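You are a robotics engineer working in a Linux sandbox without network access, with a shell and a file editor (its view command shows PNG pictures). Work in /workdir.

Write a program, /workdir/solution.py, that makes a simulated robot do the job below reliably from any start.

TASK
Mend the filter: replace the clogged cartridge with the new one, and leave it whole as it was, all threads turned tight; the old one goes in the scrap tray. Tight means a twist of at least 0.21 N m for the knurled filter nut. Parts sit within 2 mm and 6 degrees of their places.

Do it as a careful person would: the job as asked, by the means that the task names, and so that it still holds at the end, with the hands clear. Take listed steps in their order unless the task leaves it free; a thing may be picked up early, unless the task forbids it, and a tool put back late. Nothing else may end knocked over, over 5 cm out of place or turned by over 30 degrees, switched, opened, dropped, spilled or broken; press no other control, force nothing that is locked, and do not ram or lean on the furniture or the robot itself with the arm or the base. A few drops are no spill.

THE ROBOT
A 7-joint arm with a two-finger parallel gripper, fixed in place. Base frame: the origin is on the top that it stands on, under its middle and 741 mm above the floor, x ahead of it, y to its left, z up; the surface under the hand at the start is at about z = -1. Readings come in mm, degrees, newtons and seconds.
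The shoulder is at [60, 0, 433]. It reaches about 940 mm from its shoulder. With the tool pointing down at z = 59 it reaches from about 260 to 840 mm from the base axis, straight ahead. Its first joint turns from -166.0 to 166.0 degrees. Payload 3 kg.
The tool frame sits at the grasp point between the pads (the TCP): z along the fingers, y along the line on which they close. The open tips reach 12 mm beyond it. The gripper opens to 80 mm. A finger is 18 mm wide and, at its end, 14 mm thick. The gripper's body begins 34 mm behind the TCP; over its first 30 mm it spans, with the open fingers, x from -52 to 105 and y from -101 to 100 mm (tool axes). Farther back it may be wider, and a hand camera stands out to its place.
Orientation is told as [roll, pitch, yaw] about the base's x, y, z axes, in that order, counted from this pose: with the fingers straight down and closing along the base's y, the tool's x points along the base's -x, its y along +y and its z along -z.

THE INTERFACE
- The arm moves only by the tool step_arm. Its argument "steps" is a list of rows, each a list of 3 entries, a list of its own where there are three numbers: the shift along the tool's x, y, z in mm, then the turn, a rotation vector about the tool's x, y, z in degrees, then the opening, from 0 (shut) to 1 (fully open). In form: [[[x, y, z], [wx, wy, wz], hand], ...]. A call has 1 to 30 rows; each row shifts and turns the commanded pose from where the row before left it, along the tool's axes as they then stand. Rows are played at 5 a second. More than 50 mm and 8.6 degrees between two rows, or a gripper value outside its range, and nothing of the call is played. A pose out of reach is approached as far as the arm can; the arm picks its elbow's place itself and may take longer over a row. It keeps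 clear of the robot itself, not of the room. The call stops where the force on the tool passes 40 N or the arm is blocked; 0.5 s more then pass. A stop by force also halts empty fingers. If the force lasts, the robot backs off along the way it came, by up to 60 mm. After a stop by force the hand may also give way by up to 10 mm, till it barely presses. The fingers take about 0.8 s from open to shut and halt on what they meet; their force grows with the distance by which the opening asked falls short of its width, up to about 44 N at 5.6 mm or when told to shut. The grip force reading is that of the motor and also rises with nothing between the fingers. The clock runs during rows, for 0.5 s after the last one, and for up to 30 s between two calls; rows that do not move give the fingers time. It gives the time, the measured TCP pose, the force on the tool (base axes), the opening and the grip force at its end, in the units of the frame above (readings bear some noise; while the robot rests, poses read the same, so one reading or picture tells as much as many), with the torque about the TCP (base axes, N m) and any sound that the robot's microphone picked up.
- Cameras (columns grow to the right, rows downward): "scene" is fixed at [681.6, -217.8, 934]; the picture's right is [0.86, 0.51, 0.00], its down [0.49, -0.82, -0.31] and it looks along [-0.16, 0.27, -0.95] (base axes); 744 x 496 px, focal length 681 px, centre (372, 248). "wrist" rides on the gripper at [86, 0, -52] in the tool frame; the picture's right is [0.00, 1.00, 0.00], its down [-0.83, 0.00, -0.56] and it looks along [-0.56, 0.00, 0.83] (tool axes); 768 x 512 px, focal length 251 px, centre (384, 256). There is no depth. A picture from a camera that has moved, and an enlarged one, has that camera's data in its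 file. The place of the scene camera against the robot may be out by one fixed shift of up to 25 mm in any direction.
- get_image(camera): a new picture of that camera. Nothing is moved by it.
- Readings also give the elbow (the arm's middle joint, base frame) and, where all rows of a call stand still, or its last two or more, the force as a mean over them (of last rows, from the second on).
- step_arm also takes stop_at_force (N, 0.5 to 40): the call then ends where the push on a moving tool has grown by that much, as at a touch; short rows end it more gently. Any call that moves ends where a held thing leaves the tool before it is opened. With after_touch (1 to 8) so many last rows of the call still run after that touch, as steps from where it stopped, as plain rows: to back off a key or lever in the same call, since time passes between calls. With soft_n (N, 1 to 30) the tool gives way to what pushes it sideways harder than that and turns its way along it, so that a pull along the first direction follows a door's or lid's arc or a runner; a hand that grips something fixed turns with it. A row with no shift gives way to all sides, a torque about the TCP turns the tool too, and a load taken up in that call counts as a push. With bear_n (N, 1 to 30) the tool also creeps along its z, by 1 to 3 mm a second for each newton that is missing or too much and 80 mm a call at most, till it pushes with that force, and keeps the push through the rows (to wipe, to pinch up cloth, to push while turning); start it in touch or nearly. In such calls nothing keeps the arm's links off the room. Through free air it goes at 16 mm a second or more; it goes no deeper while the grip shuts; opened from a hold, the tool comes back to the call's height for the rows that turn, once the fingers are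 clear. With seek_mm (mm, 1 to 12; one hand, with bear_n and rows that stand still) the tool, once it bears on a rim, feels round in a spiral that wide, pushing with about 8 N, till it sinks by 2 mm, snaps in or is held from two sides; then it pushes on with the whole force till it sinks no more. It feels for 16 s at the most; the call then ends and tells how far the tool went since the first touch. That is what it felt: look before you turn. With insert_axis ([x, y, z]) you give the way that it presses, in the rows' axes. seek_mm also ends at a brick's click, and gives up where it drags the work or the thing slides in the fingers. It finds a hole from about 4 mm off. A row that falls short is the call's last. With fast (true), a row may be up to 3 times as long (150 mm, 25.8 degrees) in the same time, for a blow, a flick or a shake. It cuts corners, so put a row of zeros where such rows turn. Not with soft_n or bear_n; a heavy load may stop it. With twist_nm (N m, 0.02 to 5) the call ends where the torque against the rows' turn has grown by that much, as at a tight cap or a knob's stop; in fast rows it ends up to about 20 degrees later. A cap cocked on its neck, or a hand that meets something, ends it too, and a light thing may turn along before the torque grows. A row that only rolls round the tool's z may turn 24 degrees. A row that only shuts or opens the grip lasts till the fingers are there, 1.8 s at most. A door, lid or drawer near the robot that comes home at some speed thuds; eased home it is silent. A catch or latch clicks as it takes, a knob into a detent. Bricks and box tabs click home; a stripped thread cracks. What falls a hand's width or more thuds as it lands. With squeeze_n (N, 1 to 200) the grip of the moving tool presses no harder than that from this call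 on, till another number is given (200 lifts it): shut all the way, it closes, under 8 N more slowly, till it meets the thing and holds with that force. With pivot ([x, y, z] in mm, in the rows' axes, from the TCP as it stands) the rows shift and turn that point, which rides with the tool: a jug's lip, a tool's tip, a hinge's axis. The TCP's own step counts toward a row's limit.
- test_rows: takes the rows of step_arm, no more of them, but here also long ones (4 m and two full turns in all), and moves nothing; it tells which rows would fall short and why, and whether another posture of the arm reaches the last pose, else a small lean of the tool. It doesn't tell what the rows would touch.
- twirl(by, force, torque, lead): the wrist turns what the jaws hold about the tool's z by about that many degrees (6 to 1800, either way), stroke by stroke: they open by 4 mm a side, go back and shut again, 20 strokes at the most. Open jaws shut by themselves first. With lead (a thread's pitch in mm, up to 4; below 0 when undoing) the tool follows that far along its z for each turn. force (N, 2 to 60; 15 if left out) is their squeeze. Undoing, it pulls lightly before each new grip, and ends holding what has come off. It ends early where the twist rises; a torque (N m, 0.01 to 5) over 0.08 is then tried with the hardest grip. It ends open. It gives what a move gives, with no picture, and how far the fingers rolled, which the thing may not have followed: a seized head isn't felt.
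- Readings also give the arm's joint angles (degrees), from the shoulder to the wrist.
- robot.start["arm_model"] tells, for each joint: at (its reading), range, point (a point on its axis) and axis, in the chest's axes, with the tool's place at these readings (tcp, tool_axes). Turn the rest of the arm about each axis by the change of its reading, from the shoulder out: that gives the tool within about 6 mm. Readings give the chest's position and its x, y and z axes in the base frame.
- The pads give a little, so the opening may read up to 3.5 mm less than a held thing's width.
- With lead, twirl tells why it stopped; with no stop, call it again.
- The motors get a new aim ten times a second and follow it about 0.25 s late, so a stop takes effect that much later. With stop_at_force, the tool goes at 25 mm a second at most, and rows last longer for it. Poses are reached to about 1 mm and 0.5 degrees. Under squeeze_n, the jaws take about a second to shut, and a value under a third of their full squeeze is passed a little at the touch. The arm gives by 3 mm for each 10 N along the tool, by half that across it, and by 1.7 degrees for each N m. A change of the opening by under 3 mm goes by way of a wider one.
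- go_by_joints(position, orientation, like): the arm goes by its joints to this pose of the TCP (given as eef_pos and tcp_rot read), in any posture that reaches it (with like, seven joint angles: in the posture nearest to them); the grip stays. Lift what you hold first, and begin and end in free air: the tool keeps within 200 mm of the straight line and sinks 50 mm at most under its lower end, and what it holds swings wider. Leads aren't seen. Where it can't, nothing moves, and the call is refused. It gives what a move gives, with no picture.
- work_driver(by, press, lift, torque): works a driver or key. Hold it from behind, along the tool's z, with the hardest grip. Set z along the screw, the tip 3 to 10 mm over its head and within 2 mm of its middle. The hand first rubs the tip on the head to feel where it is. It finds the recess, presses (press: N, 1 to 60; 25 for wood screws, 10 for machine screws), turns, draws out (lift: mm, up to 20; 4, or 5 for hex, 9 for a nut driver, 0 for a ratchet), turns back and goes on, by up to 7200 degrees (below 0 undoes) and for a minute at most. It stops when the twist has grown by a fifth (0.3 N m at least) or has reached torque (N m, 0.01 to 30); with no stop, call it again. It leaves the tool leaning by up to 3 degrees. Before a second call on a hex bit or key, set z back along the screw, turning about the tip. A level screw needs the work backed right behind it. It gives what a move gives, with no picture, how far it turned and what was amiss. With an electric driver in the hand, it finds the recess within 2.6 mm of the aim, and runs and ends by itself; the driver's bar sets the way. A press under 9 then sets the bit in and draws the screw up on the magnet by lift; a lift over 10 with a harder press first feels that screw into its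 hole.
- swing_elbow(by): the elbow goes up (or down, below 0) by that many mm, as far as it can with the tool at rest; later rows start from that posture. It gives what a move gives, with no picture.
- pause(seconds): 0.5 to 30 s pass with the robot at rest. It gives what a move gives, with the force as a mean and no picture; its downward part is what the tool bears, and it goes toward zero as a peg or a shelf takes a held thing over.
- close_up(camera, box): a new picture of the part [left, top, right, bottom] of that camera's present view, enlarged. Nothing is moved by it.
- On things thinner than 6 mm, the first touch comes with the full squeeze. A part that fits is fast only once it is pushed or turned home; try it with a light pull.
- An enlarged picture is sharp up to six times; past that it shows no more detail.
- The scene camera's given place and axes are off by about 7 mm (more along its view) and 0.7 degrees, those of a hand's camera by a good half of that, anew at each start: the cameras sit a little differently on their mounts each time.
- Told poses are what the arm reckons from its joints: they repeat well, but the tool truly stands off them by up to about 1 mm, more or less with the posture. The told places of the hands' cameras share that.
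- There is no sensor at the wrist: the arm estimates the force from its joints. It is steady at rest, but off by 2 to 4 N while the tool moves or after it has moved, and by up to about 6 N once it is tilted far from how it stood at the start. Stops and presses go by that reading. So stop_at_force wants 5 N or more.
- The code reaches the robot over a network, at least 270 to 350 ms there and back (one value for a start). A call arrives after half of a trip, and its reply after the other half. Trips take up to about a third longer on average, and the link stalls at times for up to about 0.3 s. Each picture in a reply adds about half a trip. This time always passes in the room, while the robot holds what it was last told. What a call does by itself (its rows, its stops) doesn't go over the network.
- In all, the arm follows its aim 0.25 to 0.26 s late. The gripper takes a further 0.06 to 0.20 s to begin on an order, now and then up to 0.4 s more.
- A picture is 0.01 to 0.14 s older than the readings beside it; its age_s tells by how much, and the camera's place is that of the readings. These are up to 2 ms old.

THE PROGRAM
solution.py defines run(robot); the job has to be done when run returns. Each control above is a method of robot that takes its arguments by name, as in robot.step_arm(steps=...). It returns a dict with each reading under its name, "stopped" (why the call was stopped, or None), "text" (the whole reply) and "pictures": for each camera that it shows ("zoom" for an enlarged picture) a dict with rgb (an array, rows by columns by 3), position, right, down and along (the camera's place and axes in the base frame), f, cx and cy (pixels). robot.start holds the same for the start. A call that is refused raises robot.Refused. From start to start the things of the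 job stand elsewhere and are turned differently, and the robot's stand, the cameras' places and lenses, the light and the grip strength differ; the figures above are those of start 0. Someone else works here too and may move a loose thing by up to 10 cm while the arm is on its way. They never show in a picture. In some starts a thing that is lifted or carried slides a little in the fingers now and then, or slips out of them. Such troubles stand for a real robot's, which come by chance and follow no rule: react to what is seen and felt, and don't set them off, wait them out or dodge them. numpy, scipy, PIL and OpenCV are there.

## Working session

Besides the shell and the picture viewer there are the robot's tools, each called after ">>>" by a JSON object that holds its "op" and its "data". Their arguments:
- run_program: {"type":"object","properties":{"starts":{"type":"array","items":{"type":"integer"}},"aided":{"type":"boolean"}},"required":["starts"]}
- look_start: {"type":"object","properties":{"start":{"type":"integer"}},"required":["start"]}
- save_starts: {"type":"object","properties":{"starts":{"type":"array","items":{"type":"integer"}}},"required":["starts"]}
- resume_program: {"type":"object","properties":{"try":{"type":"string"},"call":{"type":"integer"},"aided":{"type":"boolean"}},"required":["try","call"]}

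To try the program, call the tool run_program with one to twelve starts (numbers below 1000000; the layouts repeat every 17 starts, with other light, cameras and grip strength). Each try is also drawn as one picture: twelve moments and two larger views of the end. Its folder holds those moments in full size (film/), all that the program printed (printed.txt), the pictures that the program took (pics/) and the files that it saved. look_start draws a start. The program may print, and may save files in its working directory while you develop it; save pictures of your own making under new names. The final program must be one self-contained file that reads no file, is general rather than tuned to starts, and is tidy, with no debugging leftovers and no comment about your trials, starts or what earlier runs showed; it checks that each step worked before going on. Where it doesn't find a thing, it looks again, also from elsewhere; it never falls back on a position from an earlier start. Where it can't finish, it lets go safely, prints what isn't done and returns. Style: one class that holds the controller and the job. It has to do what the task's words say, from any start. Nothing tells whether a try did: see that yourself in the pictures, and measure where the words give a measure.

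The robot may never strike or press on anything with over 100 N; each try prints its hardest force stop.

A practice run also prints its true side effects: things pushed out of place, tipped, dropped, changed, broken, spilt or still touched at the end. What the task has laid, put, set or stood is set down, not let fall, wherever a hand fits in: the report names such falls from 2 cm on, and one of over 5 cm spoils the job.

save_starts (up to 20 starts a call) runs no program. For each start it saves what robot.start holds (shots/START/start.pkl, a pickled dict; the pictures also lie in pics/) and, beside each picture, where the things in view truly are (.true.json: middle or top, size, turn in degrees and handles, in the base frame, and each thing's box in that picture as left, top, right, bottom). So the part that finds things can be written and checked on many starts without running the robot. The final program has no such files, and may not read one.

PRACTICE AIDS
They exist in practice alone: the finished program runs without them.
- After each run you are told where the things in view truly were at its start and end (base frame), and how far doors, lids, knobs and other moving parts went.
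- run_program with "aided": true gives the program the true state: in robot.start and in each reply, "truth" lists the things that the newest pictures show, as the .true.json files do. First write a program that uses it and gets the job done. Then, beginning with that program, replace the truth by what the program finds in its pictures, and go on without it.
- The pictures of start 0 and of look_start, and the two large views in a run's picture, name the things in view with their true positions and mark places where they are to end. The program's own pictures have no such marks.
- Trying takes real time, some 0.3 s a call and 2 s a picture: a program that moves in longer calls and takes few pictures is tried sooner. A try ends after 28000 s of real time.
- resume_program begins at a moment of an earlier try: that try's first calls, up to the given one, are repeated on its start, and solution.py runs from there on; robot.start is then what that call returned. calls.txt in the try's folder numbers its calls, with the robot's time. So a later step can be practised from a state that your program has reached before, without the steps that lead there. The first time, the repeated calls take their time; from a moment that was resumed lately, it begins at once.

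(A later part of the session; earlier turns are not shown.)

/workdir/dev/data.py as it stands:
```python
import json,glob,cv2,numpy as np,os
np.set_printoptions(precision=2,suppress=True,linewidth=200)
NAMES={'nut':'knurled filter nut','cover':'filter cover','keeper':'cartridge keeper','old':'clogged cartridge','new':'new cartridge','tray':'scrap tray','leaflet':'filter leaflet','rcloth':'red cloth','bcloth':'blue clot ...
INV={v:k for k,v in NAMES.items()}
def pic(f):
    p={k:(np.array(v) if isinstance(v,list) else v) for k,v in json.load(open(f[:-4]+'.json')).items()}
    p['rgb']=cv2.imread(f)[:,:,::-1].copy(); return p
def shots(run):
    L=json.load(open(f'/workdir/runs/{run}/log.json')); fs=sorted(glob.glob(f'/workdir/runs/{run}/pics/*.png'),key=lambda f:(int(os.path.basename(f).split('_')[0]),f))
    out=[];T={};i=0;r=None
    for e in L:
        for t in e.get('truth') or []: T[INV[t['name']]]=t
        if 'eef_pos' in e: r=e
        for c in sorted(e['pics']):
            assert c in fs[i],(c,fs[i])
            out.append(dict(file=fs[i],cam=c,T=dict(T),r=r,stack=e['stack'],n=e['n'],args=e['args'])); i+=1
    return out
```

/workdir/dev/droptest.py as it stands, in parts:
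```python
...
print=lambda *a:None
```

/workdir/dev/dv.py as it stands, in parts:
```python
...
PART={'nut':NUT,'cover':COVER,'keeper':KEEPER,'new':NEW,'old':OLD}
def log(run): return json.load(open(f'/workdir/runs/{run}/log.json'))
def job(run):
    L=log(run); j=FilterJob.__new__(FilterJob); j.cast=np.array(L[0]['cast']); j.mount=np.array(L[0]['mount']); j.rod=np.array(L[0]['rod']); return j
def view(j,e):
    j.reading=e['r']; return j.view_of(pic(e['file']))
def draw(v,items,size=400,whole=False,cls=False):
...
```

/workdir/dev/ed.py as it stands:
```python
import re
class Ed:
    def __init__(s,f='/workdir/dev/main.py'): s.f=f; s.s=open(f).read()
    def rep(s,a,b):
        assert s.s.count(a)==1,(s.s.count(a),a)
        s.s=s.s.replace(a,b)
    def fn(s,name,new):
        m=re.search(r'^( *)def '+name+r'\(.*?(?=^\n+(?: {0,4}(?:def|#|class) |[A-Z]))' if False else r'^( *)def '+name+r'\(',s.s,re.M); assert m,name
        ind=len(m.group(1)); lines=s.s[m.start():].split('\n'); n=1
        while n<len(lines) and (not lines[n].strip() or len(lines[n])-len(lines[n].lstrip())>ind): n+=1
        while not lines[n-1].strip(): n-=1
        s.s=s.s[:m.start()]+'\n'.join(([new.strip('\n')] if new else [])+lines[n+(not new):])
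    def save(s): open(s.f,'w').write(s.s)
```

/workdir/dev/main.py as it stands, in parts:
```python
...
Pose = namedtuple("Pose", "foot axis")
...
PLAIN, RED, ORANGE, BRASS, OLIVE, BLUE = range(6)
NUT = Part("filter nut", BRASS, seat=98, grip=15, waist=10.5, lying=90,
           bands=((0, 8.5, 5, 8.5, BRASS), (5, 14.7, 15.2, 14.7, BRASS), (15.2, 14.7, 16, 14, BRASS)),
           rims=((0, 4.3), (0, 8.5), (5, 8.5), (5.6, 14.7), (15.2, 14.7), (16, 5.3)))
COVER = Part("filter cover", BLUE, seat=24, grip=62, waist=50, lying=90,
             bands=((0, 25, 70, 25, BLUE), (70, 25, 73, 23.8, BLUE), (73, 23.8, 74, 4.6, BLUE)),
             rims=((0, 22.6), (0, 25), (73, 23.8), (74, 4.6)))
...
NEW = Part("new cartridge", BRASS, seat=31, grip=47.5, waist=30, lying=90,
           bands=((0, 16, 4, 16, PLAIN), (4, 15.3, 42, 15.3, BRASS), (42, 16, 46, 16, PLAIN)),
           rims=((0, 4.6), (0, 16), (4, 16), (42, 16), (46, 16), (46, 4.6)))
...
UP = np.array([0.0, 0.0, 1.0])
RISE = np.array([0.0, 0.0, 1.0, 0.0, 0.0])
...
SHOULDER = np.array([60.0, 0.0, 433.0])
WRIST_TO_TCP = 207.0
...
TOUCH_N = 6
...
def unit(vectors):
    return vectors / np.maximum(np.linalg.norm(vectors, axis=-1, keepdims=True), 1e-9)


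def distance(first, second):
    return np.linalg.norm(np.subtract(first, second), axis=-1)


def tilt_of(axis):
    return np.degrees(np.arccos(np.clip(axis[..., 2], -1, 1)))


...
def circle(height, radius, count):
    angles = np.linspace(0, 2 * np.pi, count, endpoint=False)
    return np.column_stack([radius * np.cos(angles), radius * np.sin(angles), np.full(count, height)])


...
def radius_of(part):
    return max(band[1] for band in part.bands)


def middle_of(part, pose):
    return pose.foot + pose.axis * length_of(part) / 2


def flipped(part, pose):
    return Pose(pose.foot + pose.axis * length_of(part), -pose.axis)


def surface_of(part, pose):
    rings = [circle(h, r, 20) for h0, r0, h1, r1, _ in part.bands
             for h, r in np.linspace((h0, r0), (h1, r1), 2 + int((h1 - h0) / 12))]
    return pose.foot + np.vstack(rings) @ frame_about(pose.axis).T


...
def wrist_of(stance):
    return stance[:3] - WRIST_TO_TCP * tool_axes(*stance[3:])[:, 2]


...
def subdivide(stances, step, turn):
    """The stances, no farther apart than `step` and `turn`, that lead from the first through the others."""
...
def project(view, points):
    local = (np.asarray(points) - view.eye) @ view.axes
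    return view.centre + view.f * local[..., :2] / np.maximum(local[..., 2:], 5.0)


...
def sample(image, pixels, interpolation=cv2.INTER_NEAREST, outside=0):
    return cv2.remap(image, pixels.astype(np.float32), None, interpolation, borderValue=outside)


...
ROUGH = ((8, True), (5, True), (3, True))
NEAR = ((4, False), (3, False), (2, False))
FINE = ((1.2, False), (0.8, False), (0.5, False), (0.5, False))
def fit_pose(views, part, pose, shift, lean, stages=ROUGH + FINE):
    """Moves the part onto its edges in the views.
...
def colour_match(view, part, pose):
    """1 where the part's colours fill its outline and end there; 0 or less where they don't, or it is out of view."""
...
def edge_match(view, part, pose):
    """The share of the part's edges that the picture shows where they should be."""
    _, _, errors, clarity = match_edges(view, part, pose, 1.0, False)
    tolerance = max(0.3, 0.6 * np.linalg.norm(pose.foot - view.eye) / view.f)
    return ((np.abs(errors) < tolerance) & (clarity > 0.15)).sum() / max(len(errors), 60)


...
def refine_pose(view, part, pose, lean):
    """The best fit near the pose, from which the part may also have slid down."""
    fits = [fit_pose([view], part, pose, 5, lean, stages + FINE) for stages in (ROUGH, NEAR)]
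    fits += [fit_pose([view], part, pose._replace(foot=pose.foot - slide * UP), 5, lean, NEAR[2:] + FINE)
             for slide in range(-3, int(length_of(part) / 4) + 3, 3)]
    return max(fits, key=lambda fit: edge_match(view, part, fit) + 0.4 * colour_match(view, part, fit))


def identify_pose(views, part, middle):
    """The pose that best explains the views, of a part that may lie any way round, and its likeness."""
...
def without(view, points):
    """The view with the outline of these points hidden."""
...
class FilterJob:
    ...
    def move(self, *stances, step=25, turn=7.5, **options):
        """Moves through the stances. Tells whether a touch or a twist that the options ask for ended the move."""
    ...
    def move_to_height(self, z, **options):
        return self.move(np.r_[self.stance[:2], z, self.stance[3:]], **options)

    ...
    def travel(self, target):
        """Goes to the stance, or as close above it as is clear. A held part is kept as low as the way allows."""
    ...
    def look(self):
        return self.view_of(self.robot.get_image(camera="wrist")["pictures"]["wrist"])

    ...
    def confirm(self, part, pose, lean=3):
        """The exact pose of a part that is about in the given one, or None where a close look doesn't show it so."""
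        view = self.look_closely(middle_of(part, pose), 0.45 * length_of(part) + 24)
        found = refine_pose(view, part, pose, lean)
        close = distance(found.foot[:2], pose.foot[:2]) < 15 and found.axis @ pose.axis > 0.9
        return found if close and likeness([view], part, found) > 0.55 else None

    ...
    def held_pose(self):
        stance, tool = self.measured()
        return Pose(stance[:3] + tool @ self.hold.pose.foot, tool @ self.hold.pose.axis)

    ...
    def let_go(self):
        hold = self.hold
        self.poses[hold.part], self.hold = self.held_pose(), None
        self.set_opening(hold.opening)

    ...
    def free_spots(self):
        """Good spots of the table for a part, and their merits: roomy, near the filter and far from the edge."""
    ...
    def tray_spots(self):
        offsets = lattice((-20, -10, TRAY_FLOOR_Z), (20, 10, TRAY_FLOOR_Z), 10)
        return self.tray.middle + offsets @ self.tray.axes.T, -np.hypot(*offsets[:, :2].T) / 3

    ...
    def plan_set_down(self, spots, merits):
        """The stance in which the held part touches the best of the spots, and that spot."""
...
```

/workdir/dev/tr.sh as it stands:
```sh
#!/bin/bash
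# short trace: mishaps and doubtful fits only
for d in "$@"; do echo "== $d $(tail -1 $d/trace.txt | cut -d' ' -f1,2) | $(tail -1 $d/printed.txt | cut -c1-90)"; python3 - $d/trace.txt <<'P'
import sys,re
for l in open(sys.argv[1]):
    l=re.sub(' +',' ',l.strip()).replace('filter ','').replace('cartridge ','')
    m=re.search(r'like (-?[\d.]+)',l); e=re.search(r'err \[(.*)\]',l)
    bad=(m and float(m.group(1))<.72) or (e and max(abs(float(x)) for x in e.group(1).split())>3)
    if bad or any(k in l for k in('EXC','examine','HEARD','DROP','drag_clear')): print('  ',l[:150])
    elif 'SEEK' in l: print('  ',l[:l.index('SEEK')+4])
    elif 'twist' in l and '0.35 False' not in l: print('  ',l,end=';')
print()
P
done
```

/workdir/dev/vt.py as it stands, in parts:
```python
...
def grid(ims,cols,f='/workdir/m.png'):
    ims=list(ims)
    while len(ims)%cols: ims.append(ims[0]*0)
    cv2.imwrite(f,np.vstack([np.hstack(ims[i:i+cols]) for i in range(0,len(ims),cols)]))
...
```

```bash
cd /workdir/dev && ./tr.sh ../runs/015_* | grep -v HEARD | sed 's/ | err.*\]//; s/examine/ex/' | cut -c1-125; for s in 3 9 11; do grep ^mount ../runs/015_start$s/trace.txt; done
```

```text
== ../runs/015_start11 DROP RESULT | 
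   32 t56 ex new like 0.83 mid [ 681.9 -100.3 21.4] tilt 0.0 0
   115 t202 confirm cover like 0.68 mid [709.7 -12.1 61.5] tilt 1.1 0
   158 t0 DROP nut
   171 t284 ex nut like 0.80 mid [ 749.6 -188.7 6.2] tilt 179.9 180
   176 t294 confirm nut like 0.68 mid [ 747.3 -191. 6.2] tilt 179.2 180
   200 t333 ex nut like 0.81 mid [ 445.5 -215.7 13.8] tilt 90.9 90
   DROP RESULT nut [630.0, -199.0, 7.0] 0
   232 t0 DROP keeper
   252 t434 EXC the keeper is nowhere to be seen at [392.7 -40. 319.7 0.2 45. ]
   DROP FAILED the keeper is nowhere to be seen [151.0, -878.0, -729.0] 115
   280 t480 ex new like 0.83 mid [ 697.2 -157.8 14.6] tilt 89.9 90
   298 t509 confirm new like 0.32 NONE | true [716.0, -193.0, 15.0] 90
   308 t526 ex new like 0.85 mid [ 715.2 -193.7 14.4] tilt 89.8 90
   311 t536 EXC the new isn't where it was seen at [ 712.6 -180.9 29.7 50.1 64. ]
   323 t556 ex new like 0.84 mid [ 698.9 -185.7 14.6] tilt 89.9 90
   340 t582 confirm new like 0.57 mid [ 700. -214.4 27.7] tilt 0.7 180
   DROP RESULT new [690.0, -151.0, 22.0] 180
   368 t0 DROP cover
   379 t641 ex cover like 0.84 mid [649.5 109.9 23.5] tilt 89.6 90
   404 t687 ex cover like 0.88 mid [ 484. -228.9 23.4] tilt 90.1 90
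   DROP RESULT cover [546.0, -199.0, 36.0] 0
   433 t0 DROP clogged cartridge
   444 t757 ex clogged like 0.90 mid [661.2 163.3 14.5] tilt 90.0 90
   448 t764 confirm clogged like 0.11 NONE | true [605.0, 111.0, 15.0] 90
   448 t764 EXC the clogged isn't where it was seen at [660.1 155. 17.1 -30. 79.6]
   462 t788 ex clogged like 0.87 mid [604.2 110.5 14.3] tilt 89.9 90
   489 t832 ex clogged like 0.89 mid [640.6 86.8 14.4] tilt 89.8 90
   515 t880 ex clogged like 0.89 mid [628.1 133.4 21.3] tilt 0.2 0
   DROP RESULT clogged [629.0, 134.0, 22.0] 0

== ../runs/015_start3 448 t790 | 
   32 t54 ex new like 0.82 mid [ 681.1 -106.6 21.3] tilt 0.3 0
   159 t0 DROP nut
   172 t292 ex nut like 0.86 mid [544.6 52.5 6.8] tilt 0.9 0
   DROP RESULT nut [545.0, 52.0, 7.0] 0
   184 t0 DROP keeper
   196 t336 ex keeper like 0.93 mid [491.1 174.3 6.1] tilt 0.2 0
   DROP RESULT keeper [492.0, 174.0, 6.0] 0
   208 t0 DROP new cartridge
   221 t383 ex new like 0.83 mid [624.2 87.1 14.5] tilt 90.0 90
   249 t442 ex new like 0.87 mid [751.4 -76.6 14.6] tilt 89.8 90
   260 t460 EXC the arm fell short (out of reach) at [746.8 -82.6 58.7 29.9 -38.5]
   280 t493 ex new like 0.83 mid [ 699.1 -160.7 21.4] tilt 0.2 180
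   DROP RESULT new [700.0, -162.0, 22.0] 180
   292 t0 DROP cover
   303 t536 ex cover like 0.30 NONE | true [693.0, -87.0, 23.0] 90
   311 t552 ex cover like 0.83 mid [692.4 -85.8 22.6] tilt 89.6 90
   337 t604 ex cover like 0.81 mid [518.5 -65.4 23. ] tilt 90.2 90
   DROP RESULT cover [496.0, -42.0, 36.0] 0
   367 t0 DROP clogged cartridge
   380 t681 ex clogged like 0.87 mid [609.7 96.8 14.5] tilt 89.8 90
   409 t733 ex clogged like 0.89 mid [ 759.7 -114.1 14.2] tilt 89.9 90
   420 t761 EXC the arm fell short (stopped in row 22: the arm was blocked (forearm on something outside); the commanded pose
   422 t763 EXC the arm fell short (stopped in row 2: the arm was blocked (forearm on something outside); the commanded pose 
   424 t764 EXC the arm fell short (stopped in row 2: the arm was blocked (forearm on something outside); the commanded pose 
   426 t766 EXC the arm fell short (stopped in row 2: the arm was blocked (forearm on something outside); the commanded pose 
   428 t768 EXC the arm fell short (stopped in row 2: the arm was blocked (forearm on something outside); the commanded pose 
   430 t770 EXC the arm fell short (stopped in row 2: the arm was blocked (forearm on something outside); the commanded pose 
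   432 t771 EXC the arm fell short (stopped in row 2: the arm was blocked (forearm on something outside); the commanded pose 
   434 t773 EXC the arm fell short (stopped in row 2: the arm was blocked (forearm on something outside); the commanded pose 
   436 t775 EXC the arm fell short (stopped in row 2: the arm was blocked (forearm on something outside); the commanded pose 
   438 t776 EXC the arm fell short (stopped in row 2: the arm was blocked (forearm on something outside); the commanded pose 
   440 t778 EXC the arm fell short (stopped in row 2: the arm was blocked (forearm on something outside); the commanded pose 
   442 t780 EXC the arm fell short (stopped in row 2: the arm was blocked (forearm on something outside); the commanded pose 
   444 t782 EXC the arm fell short (stopped in row 2: the arm was blocked (forearm on something outside); the commanded pose 
   DROP FAILED too many attempts failed [495.0, 238.0, 293.0] 163
   446 t783 EXC the arm fell short (stopped in row 2: the arm was blocked (forearm on something outside); the commanded pose 

== ../runs/015_start9 DROP RESULT | 
   32 t56 ex new like 0.02 NONE | true [646.0, 45.0, 22.0] 0
   45 t87 ex new like 0.86 mid [647.5 44.9 22.2] tilt 0.0 0
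   47 t96 EXC UNTWIST [28.1, -15.4, 2.8, 140.4, 1.1, 54.9, 30.4] None
   172 t0 DROP nut
   184 t322 ex nut like 0.79 mid [375. -80.7 6.6] tilt 178.6 180
   189 t334 confirm nut like 0.52 NONE | true [374.0, -81.0, 7.0] 180
   189 t334 EXC the nut isn't where it was seen at [377.6 -78. 15.3 55. 44.7]
   203 t358 ex nut like 0.81 mid [375.5 -80.3 7. ] tilt 179.0 180
   207 t370 confirm nut like 0.58 mid [375.9 -81.1 5.5] tilt 179.0 180
   210 t373 confirm nut like 0.61 mid [376.6 -79.8 15.7] tilt 179.2 180
   220 t394 EXC UNTWIST [28.0, -15.4, 2.9, 140.4, 0.8, 55.0, 30.5] None
   231 t413 ex nut like 0.83 mid [396.7 -56.9 14.4] tilt 90.4 90
   DROP RESULT nut [424.0, 39.0, 7.0] 0
   261 t0 DROP keeper
   274 t489 ex keeper like 0.96 mid [ 712.7 -159.7 10.9] tilt 115.0 115
   301 t536 ex keeper like 0.95 mid [ 710.5 -117. 10.8] tilt 114.9 115
   312 t556 EXC the arm fell short (out of reach) at [ 708.4 -122.4 39.7 35.9 -37. ]
   314 t558 EXC the arm fell short (out of reach) at [ 706.6 -122.6 39.1 37.1 -40. ]
   316 t560 EXC the arm fell short (out of reach) at [ 704.9 -123.6 40.3 39.6 -46.9]
   335 t593 ex keeper like 0.97 mid [ 712.7 -126.5 5.6] tilt 0.1 0
   DROP RESULT keeper [712.0, -126.0, 6.0] 0
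   348 t0 DROP new cartridge
   361 t642 ex new like 0.86 mid [ 928.3 -279. 13.9] tilt 90.0 90
   361 t642 EXC the new lies where the hand can't take it at [ 755.9 -230.1 89.7 0. 150. ]
   DROP FAILED the new lies where the hand can't take it [928.0, -279.0, 15.0] 90
   374 t0 DROP cover
   385 t688 ex cover like 0.63 mid [751.7 115.7 37.7] tilt 4.1 180
   DROP RESULT cover [750.0, 116.0, 36.0] 180
   397 t0 DROP clogged cartridge
   410 t733 ex clogged like 0.89 mid [629. 59.3 14.2] tilt 89.9 90
   438 t782 ex clogged like 0.89 mid [506.7 -22.3 14.6] tilt 90.0 90
   DROP RESULT clogged [639.0, -140.0, 22.0] 0

mount [  0.    0.3 -12.3   0.    0.6   0.3] rod [659.2 -10.7] leaflet 984 spots 933 tray [ 525.1 -173.8    0. ]
mount [-1.2 -1.4 12.9 -0.   0.3 -0.1] rod [610.5 -62. ] leaflet 1032 spots 1019 tray [ 527.8 -182.3    0. ]
mount [ 0.4 -1.3 -2.8 -0.  -0.2 -0. ] rod [709.3 -12. ] leaflet 1104 spots 1583 tray [564.6 -37.8   0. ]
```

```bash
cd /workdir/dev && cat >> dv.py <<'E'
def jrows(run,a,b):
    for e in log(run)[a:b+1]:
        if 'eef_pos' in e: print(e['n'],*[np.round(e[k]).astype(int) for k in('eef_pos','tcp_rot','joint angles','elbow')],e['rows'],(e['stopped'] or '')[8:40],'/'.join(e['stack'][1:4]))
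E
python3 - <<'E'
from dv import *
print('start9'); jrows('015_start9',8,47)
last=None
for e in log('015_start9'):
    for t in e.get('truth') or []:
        if 'leaflet' in t['name'] and t['centre']!=last: last=t['centre']; print('leaflet',e['n'],last)
print('start3'); jrows('015_start3',254,263); jrows('015_start3',412,422)
E
```

```text
start9
9 [606 -62 230] [0 0 0] [ 13  19 -19 127  11  35 -14] [240  13 705] 4  travel/views_from/survey
11 [ 607 -123  151] [0 0 0] [  4  31 -15 123  17  27 -24] [293  -6 662] 3  travel/views_from/survey
13 [607 -63 143] [   0    0 -180] [ -29   32   20  125  -24   27 -170] [278 -88 659] 25  travel/views_from/survey
15 [607 -63 143] [ 0  0 90] [-10  30   3 126  -3  24 -94] [286 -36 666] 13  travel/views_from/survey
17 [607 -63 143] [0 0 0] [ 10  31 -14 125  18  26 -19] [291  18 663] 12  travel/views_from/survey
19 [607 -63 143] [   0    0 -100] [ 29  36 -33 124  39  30  67] [294  79 647] 14  travel/views_from/survey
21 [ 480 -133  280] [0 0 0] [ 20  -4 -38 148  -4  35 -14] [116 -34 753] 14  travel/views_from/search
23 [480  -1 280] [0 0 0] [ 26  -7 -27 152  -6  35   4] [107 -19 756] 4  travel/views_from/search
25 [552  58  93] [  0   0 -70] [ 31  35 -18 132  37  18  50] [285 103 646] 10  travel/views_from/examine
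27 [553  57 110] [  0   0 -70] [ 32  33 -21 133  35  20  51] [274 101 658] 1  travel/views_from/examine
28 [552  57  93] [ 0  0 40] [  8  33  -1 134   2  13 -34] [298  32 655] 16  travel/views_from/examine
30 [552  57 110] [ 0  0 40] [  8  30  -1 135   1  15 -34] [286  30 666] 1  travel/views_from/examine
31 [553  58  93] [  0   0 150] [ -14   35   16  132  -33   16 -119] [303 -38 648] 16  travel/views_from/examine
33 [552  58 110] [  0   0 150] [ -16   32   18  134  -32   18 -120] [291 -40 660] 1  travel/views_from/search
34 [ 591 -192  250] [ 0  0 90] [ -35   18   15  124   -7   39 -105] [217 -83 707] 9  travel/views_from/search
36 [681 -81 250] [   0    0 -180] [ -36   30   30  109  -21   46 -174] [264 -95 670] 13  travel/views_from/search
38 [ 319 -116  280] [0 0 0] [-54 -39  40 174  36  44 -48] [ 17 152 719] 25  travel/views_from/search
40 [630  39 108] [  0   0 -70] [-135  -48  141  116   53   36   39] [292 161 598] 10  travel/views_from/examine
42 [630  39 108] [ 0  0 40] [-133  -49  139  116   55   37  -71] [290 166 594] 15  travel/views_from/examine
44 [631  40 108] [  0   0 150] [-134  -48  141  116   53   36 -181] [292 162 596] 15  travel/views_from/examine
46 [441 230 399] [  0   0 150] [ -34  -33   61  139   32   63 -144] [-13 138 720] 10  travel/untwist/locate
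47 [442 230 400] [0 0 0] [ 28 -15   3 140   1  55  30] [ 54   1 760] 0  locate/set_aside/persist
leaflet 0 [529.0, 232.0, 131.0]
leaflet 213 [521.0, 252.0, 131.0]
leaflet 215 [523.0, 257.0, 131.0]
leaflet 348 [523.0, 258.0, 131.0]
start3
255 [751 -85  18] [  0 -35  90] [ -42   83   43   68  -15   53 -107] [ 335 -175  412] 1  set_opening/close_on/take
256 [752 -85  29] [  0 -35  90] [ -43   82   43   69  -15   53 -107] [ 334 -177  420] 3  move_to_height/take/set_aside
259 [751 -85  53] [  0 -35  90] [ -45   79   45   72  -16   54 -105] [ 328 -186  436] 2  travel/set_down/put_on_table
260 [747 -83  59] [  0  30 -38] [-13  88   7  26   7  92  26] [372 -61 360] 28  travel/set_down/put_on_table
263 [ 699 -166   58] [  0  55 -90] [-41  75  23  64  25  75  47] [ 325 -190  440] 8  travel/set_down/put_on_table
412 [ 756 -107   96] [  0 -20 -60] [ 22  60 -31  94  20  23  49] [363  74 531] 29  travel/take/set_aside
413 [ 755 -107   17] [  0 -20 -60] [ 18  70 -28  87  21  20  51] [378  65 472] 4  take/set_aside/persist
415 [ 756 -107   17] [  0 -20 -60] [ 18  70 -28  86  21  20  51] [378  65 472] 1  set_opening/close_on/take
416 [ 755 -108   27] [  0 -20 -60] [ 19  69 -28  88  21  20  50] [376  66 480] 3  move_to_height/take/set_aside
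419 [ 755 -107   95] [  0 -20 -60] [ 21  60 -30  94  20  23  49] [363  73 532] 4  travel/set_down/put_on_table
420 [496 242 292] [-1 49 46] [ 32  31   2  96 -11 101  -9] [258 126 660] 22 in row 22: the arm was blocked ( travel/set_down/put_on_table
422 [492 249 294] [-1 50 48] [ 33  32   2  95 -12 103 -10] [258 132 657] 3 in row 2: the arm was blocked (f travel/set_down/put_on_table
```

View /workdir/runs/015_start3/film.png

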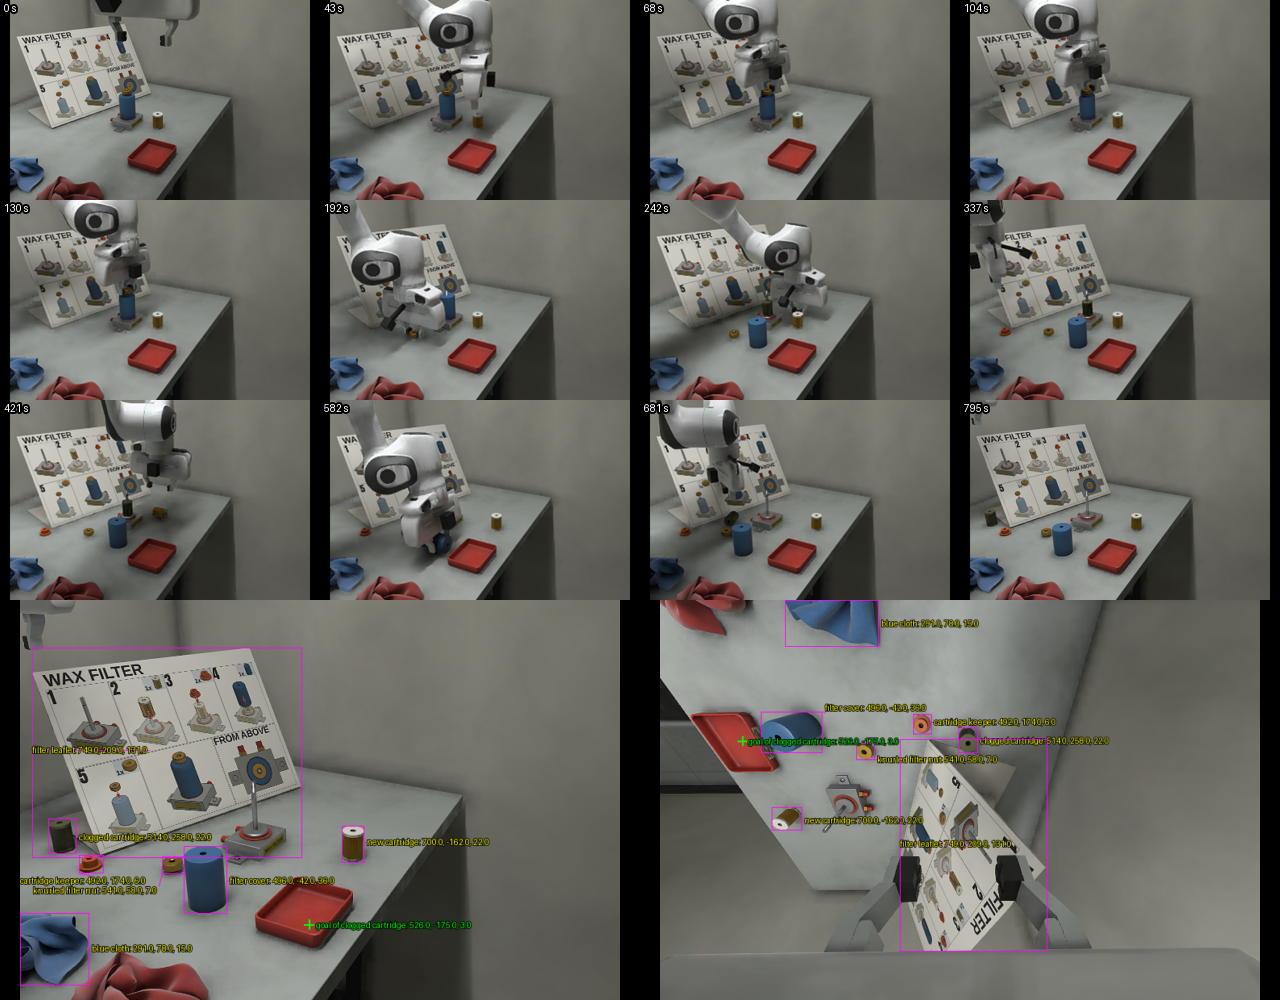

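```bash
cd /workdir/dev && python3 - <<'E'
from dv import *
jrows('015_start9',203,219)
ims=[]
run='015_start9'; j=job(run); SS=shots(run); S=[s for s in SS if 'examine' in s['stack'] and 376<s['n']<=385]
V=[view(j,s) for s in S]; c=np.array(S[-1]['T']['cover']['centre'])
p,sc=identify_pose(V,COVER,c+[3,2,2]); print(c,middle_of(COVER,p),tilt_of(p.axis),sc)
p=fit_pose(V,COVER,Pose(c+[0,0,37],-UP),3,3,FINE); print(middle_of(COVER,p),tilt_of(p.axis),[(round(colour_match(v,COVER,p),2),round(edge_match(v,COVER,p),2)) for v in V])
ims+=[draw(v,[(COVER,p)],320) for v in V]+[draw(V[1],[(COVER,p)],320,cls=True)]
s=[s for s in SS if s['n']==189][0]; v=view(j,s); c=np.array(s['T']['nut']['centre']); p=refine_pose(v,NUT,Pose(c+[1,0,8],-UP),3); print(colour_match(v,NUT,p),edge_match(v,NUT,p))
ims+=[draw(v,[(NUT,p)],320),draw(v,[(NUT,p)],320,cls=True)]
run='015_start11'; j=job(run); SS=shots(run)
s=[s for s in SS if s['n']==340][0]; v=view(j,s); c=np.array(s['T']['new']['centre']); p=refine_pose(v,NEW,Pose(c-[0,0,23],UP),3); print(c,middle_of(NEW,p),colour_match(v,NEW,p),edge_match(v,NEW,p))
ims+=[draw(v,[(NEW,p)],320)]
s=[s for s in SS if s['n']==115][0]; v=view(j,s); c=np.array(s['T']['cover']['centre']); p=refine_pose(v,COVER,Pose(c-[0,0,37],UP),3); print(c,middle_of(COVER,p),colour_match(v,COVER,p),edge_match(v,COVER,p))
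ims+=[draw(v,[(COVER,p)],320)]
grid(ims,4)
E
grep -E "^(28[0-9]|29[0-9]|3[0-5][0-9]) " ../runs/015_start11/trace.txt | grep -E "close_on|let_go|confirm" | sed 's/  */ /g; s/new cartridge//' | cut -c1-130
```

```text
205 [379 -83  43] [  0  55 -30] [-134  -85  120  116   65  105  -36] [332 180 420] 27  travel/take/set_aside
206 [379 -82  16] [  0  55 -30] [-137  -84  124  114   66  101  -35] [340 168 417] 2 in row 2: the force on the tool  take/set_aside/persist
208 [379 -82  16] [  0  55 -30] [-137  -84  124  114   66  101  -35] [339 168 417] 1  set_opening/close_on/take
209 [379 -82  26] [  0  55 -30] [-136  -84  123  115   65  102  -35] [338 171 424] 3  move_to_height/take/set_aside
212 [379 -82  43] [  0  55 -30] [-135  -82  122  116   64  102  -35] [336 175 434] 1  travel/set_down/put_on_table
213 [398 -48  37] [  0 -34 -90] [-89 -80 135 144  89  31  56] [113 322 433] 15  travel/set_down/put_on_table
215 [397 -48  18] [  0 -33 -90] [-90 -82 137 142  91  30  56] [117 321 420] 11 in row 9: the force on the tool  set_down/put_on_table/set_aside
216 [397 -48  18] [  0 -33 -90] [-90 -82 137 142  91  30  56] [117 321 420] 1  set_opening/let_go/set_down
217 [397 -48  53] [  0 -33 -90] [-88 -78 133 146  88  32  56] [107 323 445] 3  move_to_height/set_down/put_on_table
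218 [397 -48 109] [  0 -33 -90] [-82 -73 125 152  81  35  57] [ 86 322 482] 4  travel/untwist/locate
219 [441 230 400] [  0   0 -90] [-50 -56  69 136  52  78  82] [-38 236 636] 11  travel/untwist/locate
[750. 116.  36.] [751.74 115.7   37.69] 4.125267771950742 0.6287569671974589
[751.09 114.64  35.14] 179.84236269003813 [(np.float64(0.82), np.float64(0.84)), (np.float64(0.83), np.float64(0.88)), (np.float64(0.88), np.float64(0.85))]
0.3916223110640772 0.6265060240963856
[ 701. -213.   22.] [ 700.46 -213.67   22.  ] 0.9385651923384122 0.8098591549295775
[710. -11.  61.] [708.39 -12.06  61.3 ] 0.7479734146872957 0.6164383561643836
285 t490 confirm  like 0.81 mid [ 697.1 -158.1 14.9] tilt 91.5 | err [-0.9 -1.1 -0.1] 90
285 t490 > close_on  [ 690.3 -162.2 17.4 -25. 32.8] w 30.7
288 t493 confirm  like 0.88 mid [ 696.8 -157.9 23.8] tilt 91.4 | err [-1.2 -0.9 0.8] 90
293 t502 > let_go [ 695. -205.9 63.3 58.2 60. ] w 47.6
298 t509 confirm  like 0.32 NONE | true [716.0, -193.0, 15.0] 90
327 t564 confirm  like 0.98 mid [ 698.7 -185.9 14.6] tilt 90.3 | err [-0.3 -0.9 -0.4] 90
327 t564 > close_on  [ 695.8 -192.5 23. -35.3 63.5] w 30.4
330 t567 confirm  like 1.00 mid [ 698.6 -185.7 23.9] tilt 90.2 | err [-0.4 -0.7 -0.1] 90
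335 t576 > let_go [ 705.9 -204.2 47.2 55.2 59.9] w 48.4
340 t582 confirm  like 0.57 mid [ 700. -214.4 27.7] tilt 0.7 | err [-1. -1.4 5.7] 180
345 t590 confirm  like 0.86 mid [ 700.5 -213.4 21.9] tilt 0.2 | err [-0.5 -0.4 -0.1] 180
345 t590 > close_on  [ 700.2 -214.5 52.4 0.2 0. ] w 30.2
348 t593 confirm  like 0.88 mid [ 700.4 -215.2 32. ] tilt 0.1 | err [-0.6 -0.2 -0. ] 180
352 t599 > let_go [ 689.5 -151.5 52.3 0.5 0. ] w 48.1
356 t603 confirm  like 0.88 mid [ 689.3 -151.8 22.2] tilt 0.2 | err [-0.7 -0.8 0.2] 180
359 t607 confirm filter cover like 0.92 mid [617.1 52. 35.6] tilt 0.2 | err [-0.9 -1. -0.4] 0
```

View /workdir/m.png

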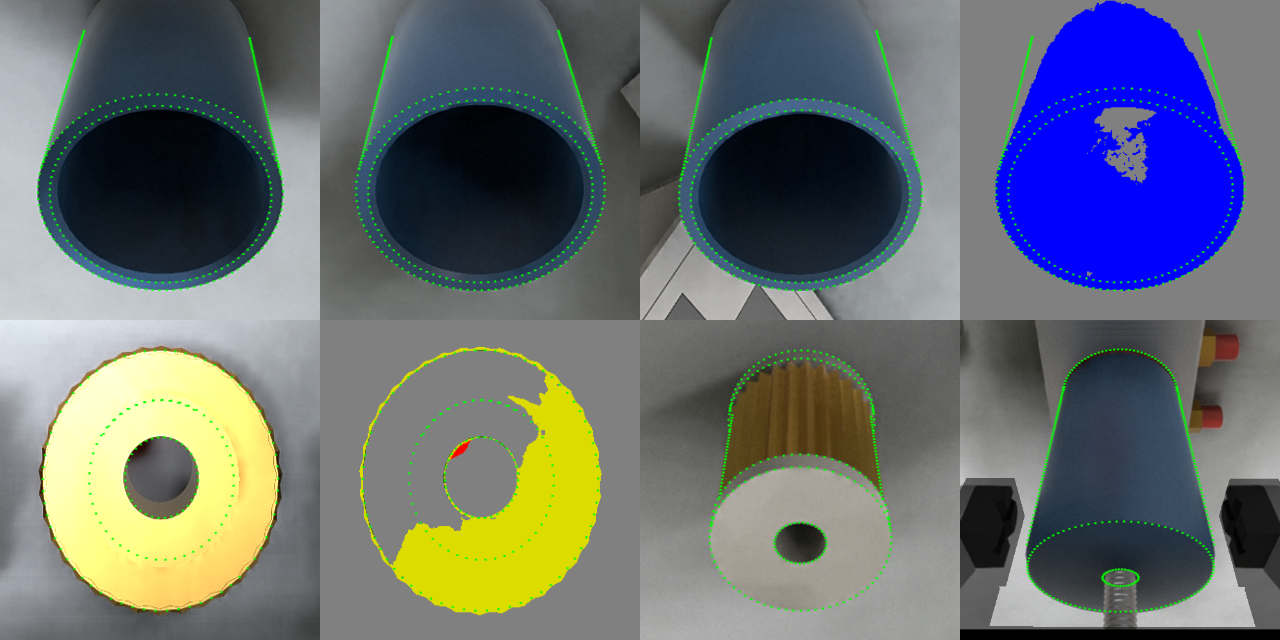

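```bash
cd /workdir/dev && python3 - <<'E'
from ed import Ed
e=Ed()
e.rep("rims=((0, 22.6), (0, 25)","rims=((0, 21), (0, 25)")
e.rep("colours[vivid & (hue > 25) & (hue <= 44)] = BRASS","colours[vivid & (hue > 25) & (hue <= np.where(value > 205, 62, 44))] = BRASS  # glare turns brass yellow")
e.rep('''    starts = poses[:4] + [flipped(part, pose) for pose in poses[:2]]
    poses = [fit_pose(views, part, pose, 20, 30, ROUGH[1:] + FINE[:1] + FINE) for pose in starts]
''','''    starts = poses[:4] + [flipped(part, pose) for pose in poses[:2]]
    poses = [fit_pose(views, part, pose, 20, 30, stages + FINE[:1] + FINE)
             for pose in starts for stages in (ROUGH[1:], NEAR)]
''')
e.rep("TRAVEL_MARGIN = 13.0\n","ROOM_TO_THE_LEFT = 310.0  # from the filter; a wall may stand behind the leaflet\nTRAVEL_MARGIN = 13.0\n")
e.fn('strain_of','''
def strain_of(stance):
    """How awkward a lean is: it bends the wrist backward if it points outward, and swings the elbow near the base."""
    wrist = wrist_of(stance)[:2]
    away, lean = np.hypot(*wrist), abs(stance[3])
    outward = np.degrees(np.arcsin((stance[:2] - wrist) @ unit(wrist) / WRIST_TO_TCP))
    return max(0, outward + 0.3 * lean - max(0, away - 460) / 9) + lean * max(0, 520 - away) / 250
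''')
e.fn('in_reach','''
    def in_reach(self, stance):
        """Whether the arm is likely to get to the stance, with its forearm clear of the leaflet and the wall."""
        wrist = wrist_of(stance)
        return (distance(wrist, SHOULDER) < 790 and min(np.hypot(*wrist[:2]), np.hypot(*stance[:2])) > 270
                and max(wrist[1], stance[1]) < self.rod[1] + ROOM_TO_THE_LEFT and strain_of(stance) < 25
                and (distance(self.leaflet, wrist) > 60 + 3 * abs(stance[3])).all())
''')
e.rep('''        path = np.vstack([self.stance, subdivide([self.stance, np.r_[target[:2], self.stance[2], target[3:]]], 9, 5)])
''','''        route = [self.stance, np.r_[target[:2], self.stance[2], target[3:]]]
        if distance(*route) > 25:
            route[1:1] = [np.r_[stance[:3], 0, stance[4]] for stance in route]  # the hand leans only at either end
        path = np.vstack([self.stance, subdivide(route, 9, 5)])
''')
e.rep('''            stance[:2] *= np.clip(away, 340, 790) / away
''','''            stance[:2] *= np.clip(away, 380, 790) / away
            if self.rod is not None:
                stance[1] = min(stance[1], self.rod[1] + ROOM_TO_THE_LEFT)
''')
e.rep("    def roll_to(self,",'''    def feel_down(self, z, beyond=0.0, step=3):
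        """Sinks to height z, or farther by `beyond`, till the hand touches. Tells whether it did.

        The estimated force may feign a touch, so one that comes early is tried again.
        """
        for force in (TOUCH_N, TOUCH_N + 2, TOUCH_N + 3):
            touched = self.move_to_height(z - beyond, step=step, stop_at_force=force)
            if not touched or self.stance[2] < z + 2.5:
                break
        return touched

    def roll_to(self,''')
e.rep('''        touched = self.move(stance, stop_at_force=TOUCH_N + 2) and self.stance[2] > stance[2] + 3
        found = None if touched else self.confirm(part, pose)
''','''        self.feel_down(stance[2], step=10)
        found = self.confirm(part, pose) if self.stance[2] < stance[2] + 3 else None
''')
e.fn('set_down','''
    def set_down(self, stance, spot, ground=PLAIN):
        """Sets the held part down on the spot; keeps hold of it and gives False if that turns out not to be free."""
        part = self.hold.part
        self.travel(stance + 14 * RISE)
        view = without(self.look(), surface_of(part, self.held_pose()))
        ring = project(view, [spot + circle(0, radius_of(part) + 9, 60)])
        colours = sample(view.colours, ring)[sample(view.hidden, ring, outside=1) == 0]
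        if (colours != ground).sum() > 0.3 * len(colours) + 2:
            return False
        touched = self.feel_down(stance[2], beyond=8, step=2.5)
        self.let_go()
        if not touched or tilt_of(self.poses[part].axis) > 10:
            self.strayed.add(part)
        else:
            self.poses[part] = Pose(np.r_[self.poses[part].foot[:2], spot[2]], UP)
        self.move_to_height(self.stance[2] + 35, step=12)
        return True
''')
e.fn('put_on_table','''
    def put_on_table(self):
        for _ in range(4):
            stance, spot = self.plan_set_down(*self.free_spots())
            self.bad_spots.append(spot)
            if self.set_down(stance, spot):
                self.bad_spots.pop()
                return
        raise RuntimeError(f"there is no free spot for the {self.hold.part.name}")
''')
e.rep("        best = []\n        for index","        merits -= sum(60 * (distance(self.spots, spot) < 60) for spot in self.bad_spots)\n        best = []\n        for index")
e.rep("        self.leaflet = self.base = np.empty((0, 3))\n","        self.leaflet = self.base = np.empty((0, 3))\n        self.bad_spots = []\n")
e.rep("if self.set_down(*self.tray_spots(), ground=RED):","if self.set_down(*self.plan_set_down(*self.tray_spots()), ground=RED):")
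e.save()
E
cat > t10.py <<'E'
from dv import *
import sys,time
for run in sys.argv[1:]:
    j=job(run); S=[s for s in shots(run) if 'examine' in s['stack']]; out=[]
    for k in range(0,len(S),3):
        V=[view(j,s) for s in S[k:k+3]]; T=S[k+2]['T']; tcp=np.array(S[k+2]['r']['eef_pos'])
        n=min(PART.keys()&T.keys(),key=lambda n:distance(T[n]['centre'][:2],tcp[:2])); c=np.array(T[n]['centre'])
        t=time.time(); p,sc=identify_pose(V,PART[n],np.r_[tcp[:2],c[2]+5]); dt=abs(tilt_of(p.axis)-T[n]['tilt'])
        if n in('new','old'): dt=min(dt,abs(180-dt))
        out.append(f"{n}{T[n]['tilt']}:{sc:.2f}"+(f"(!{distance(middle_of(PART[n],p),c):.0f}mm {dt:.0f}deg d{distance(c[:2],tcp[:2]):.0f})" if distance(middle_of(PART[n],p),c)>2.5 or dt>3 else ''))
    print(run,*out,round(time.time()-t,1))
E
OMP_NUM_THREADS=1 python3 t10.py 015_start9 014_start12 & OMP_NUM_THREADS=1 python3 t10.py 015_start3 015_start11; wait
```

```text
015_start9 new0:0.03(!94mm 2deg d94) new0:0.86 nut180:0.77 nut180:0.78 nut90:0.83 keeper115:0.96 keeper115:0.95 keeper0:0.97 keeper0:0.01(!109mm 97deg d113) cover180:0.79 old90:0.89 old90:0.89 1.1
014_start12 new0:0.85 nut180:0.73 new0:0.83 nut180:0.74 0.9
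015_start3 new0:0.82 nut0:0.86 keeper0:0.92 new90:0.83 new90:0.87 new180:0.83 keeper0:0.13(!189mm 96deg d187) cover90:0.81 cover90:0.80 old90:0.87 old90:0.89 1.1
015_start11 new0:0.83 nut180:0.78 nut90:0.81 new90:0.83 new90:0.85 new90:0.84 cover90:0.85 cover90:0.91 old90:0.90 old90:0.87 old90:0.89 old0:0.89 1.0
```

```bash
cd /workdir/dev && cat main.py devwrap.py > ../solution.py
```

```text
(no output)
```

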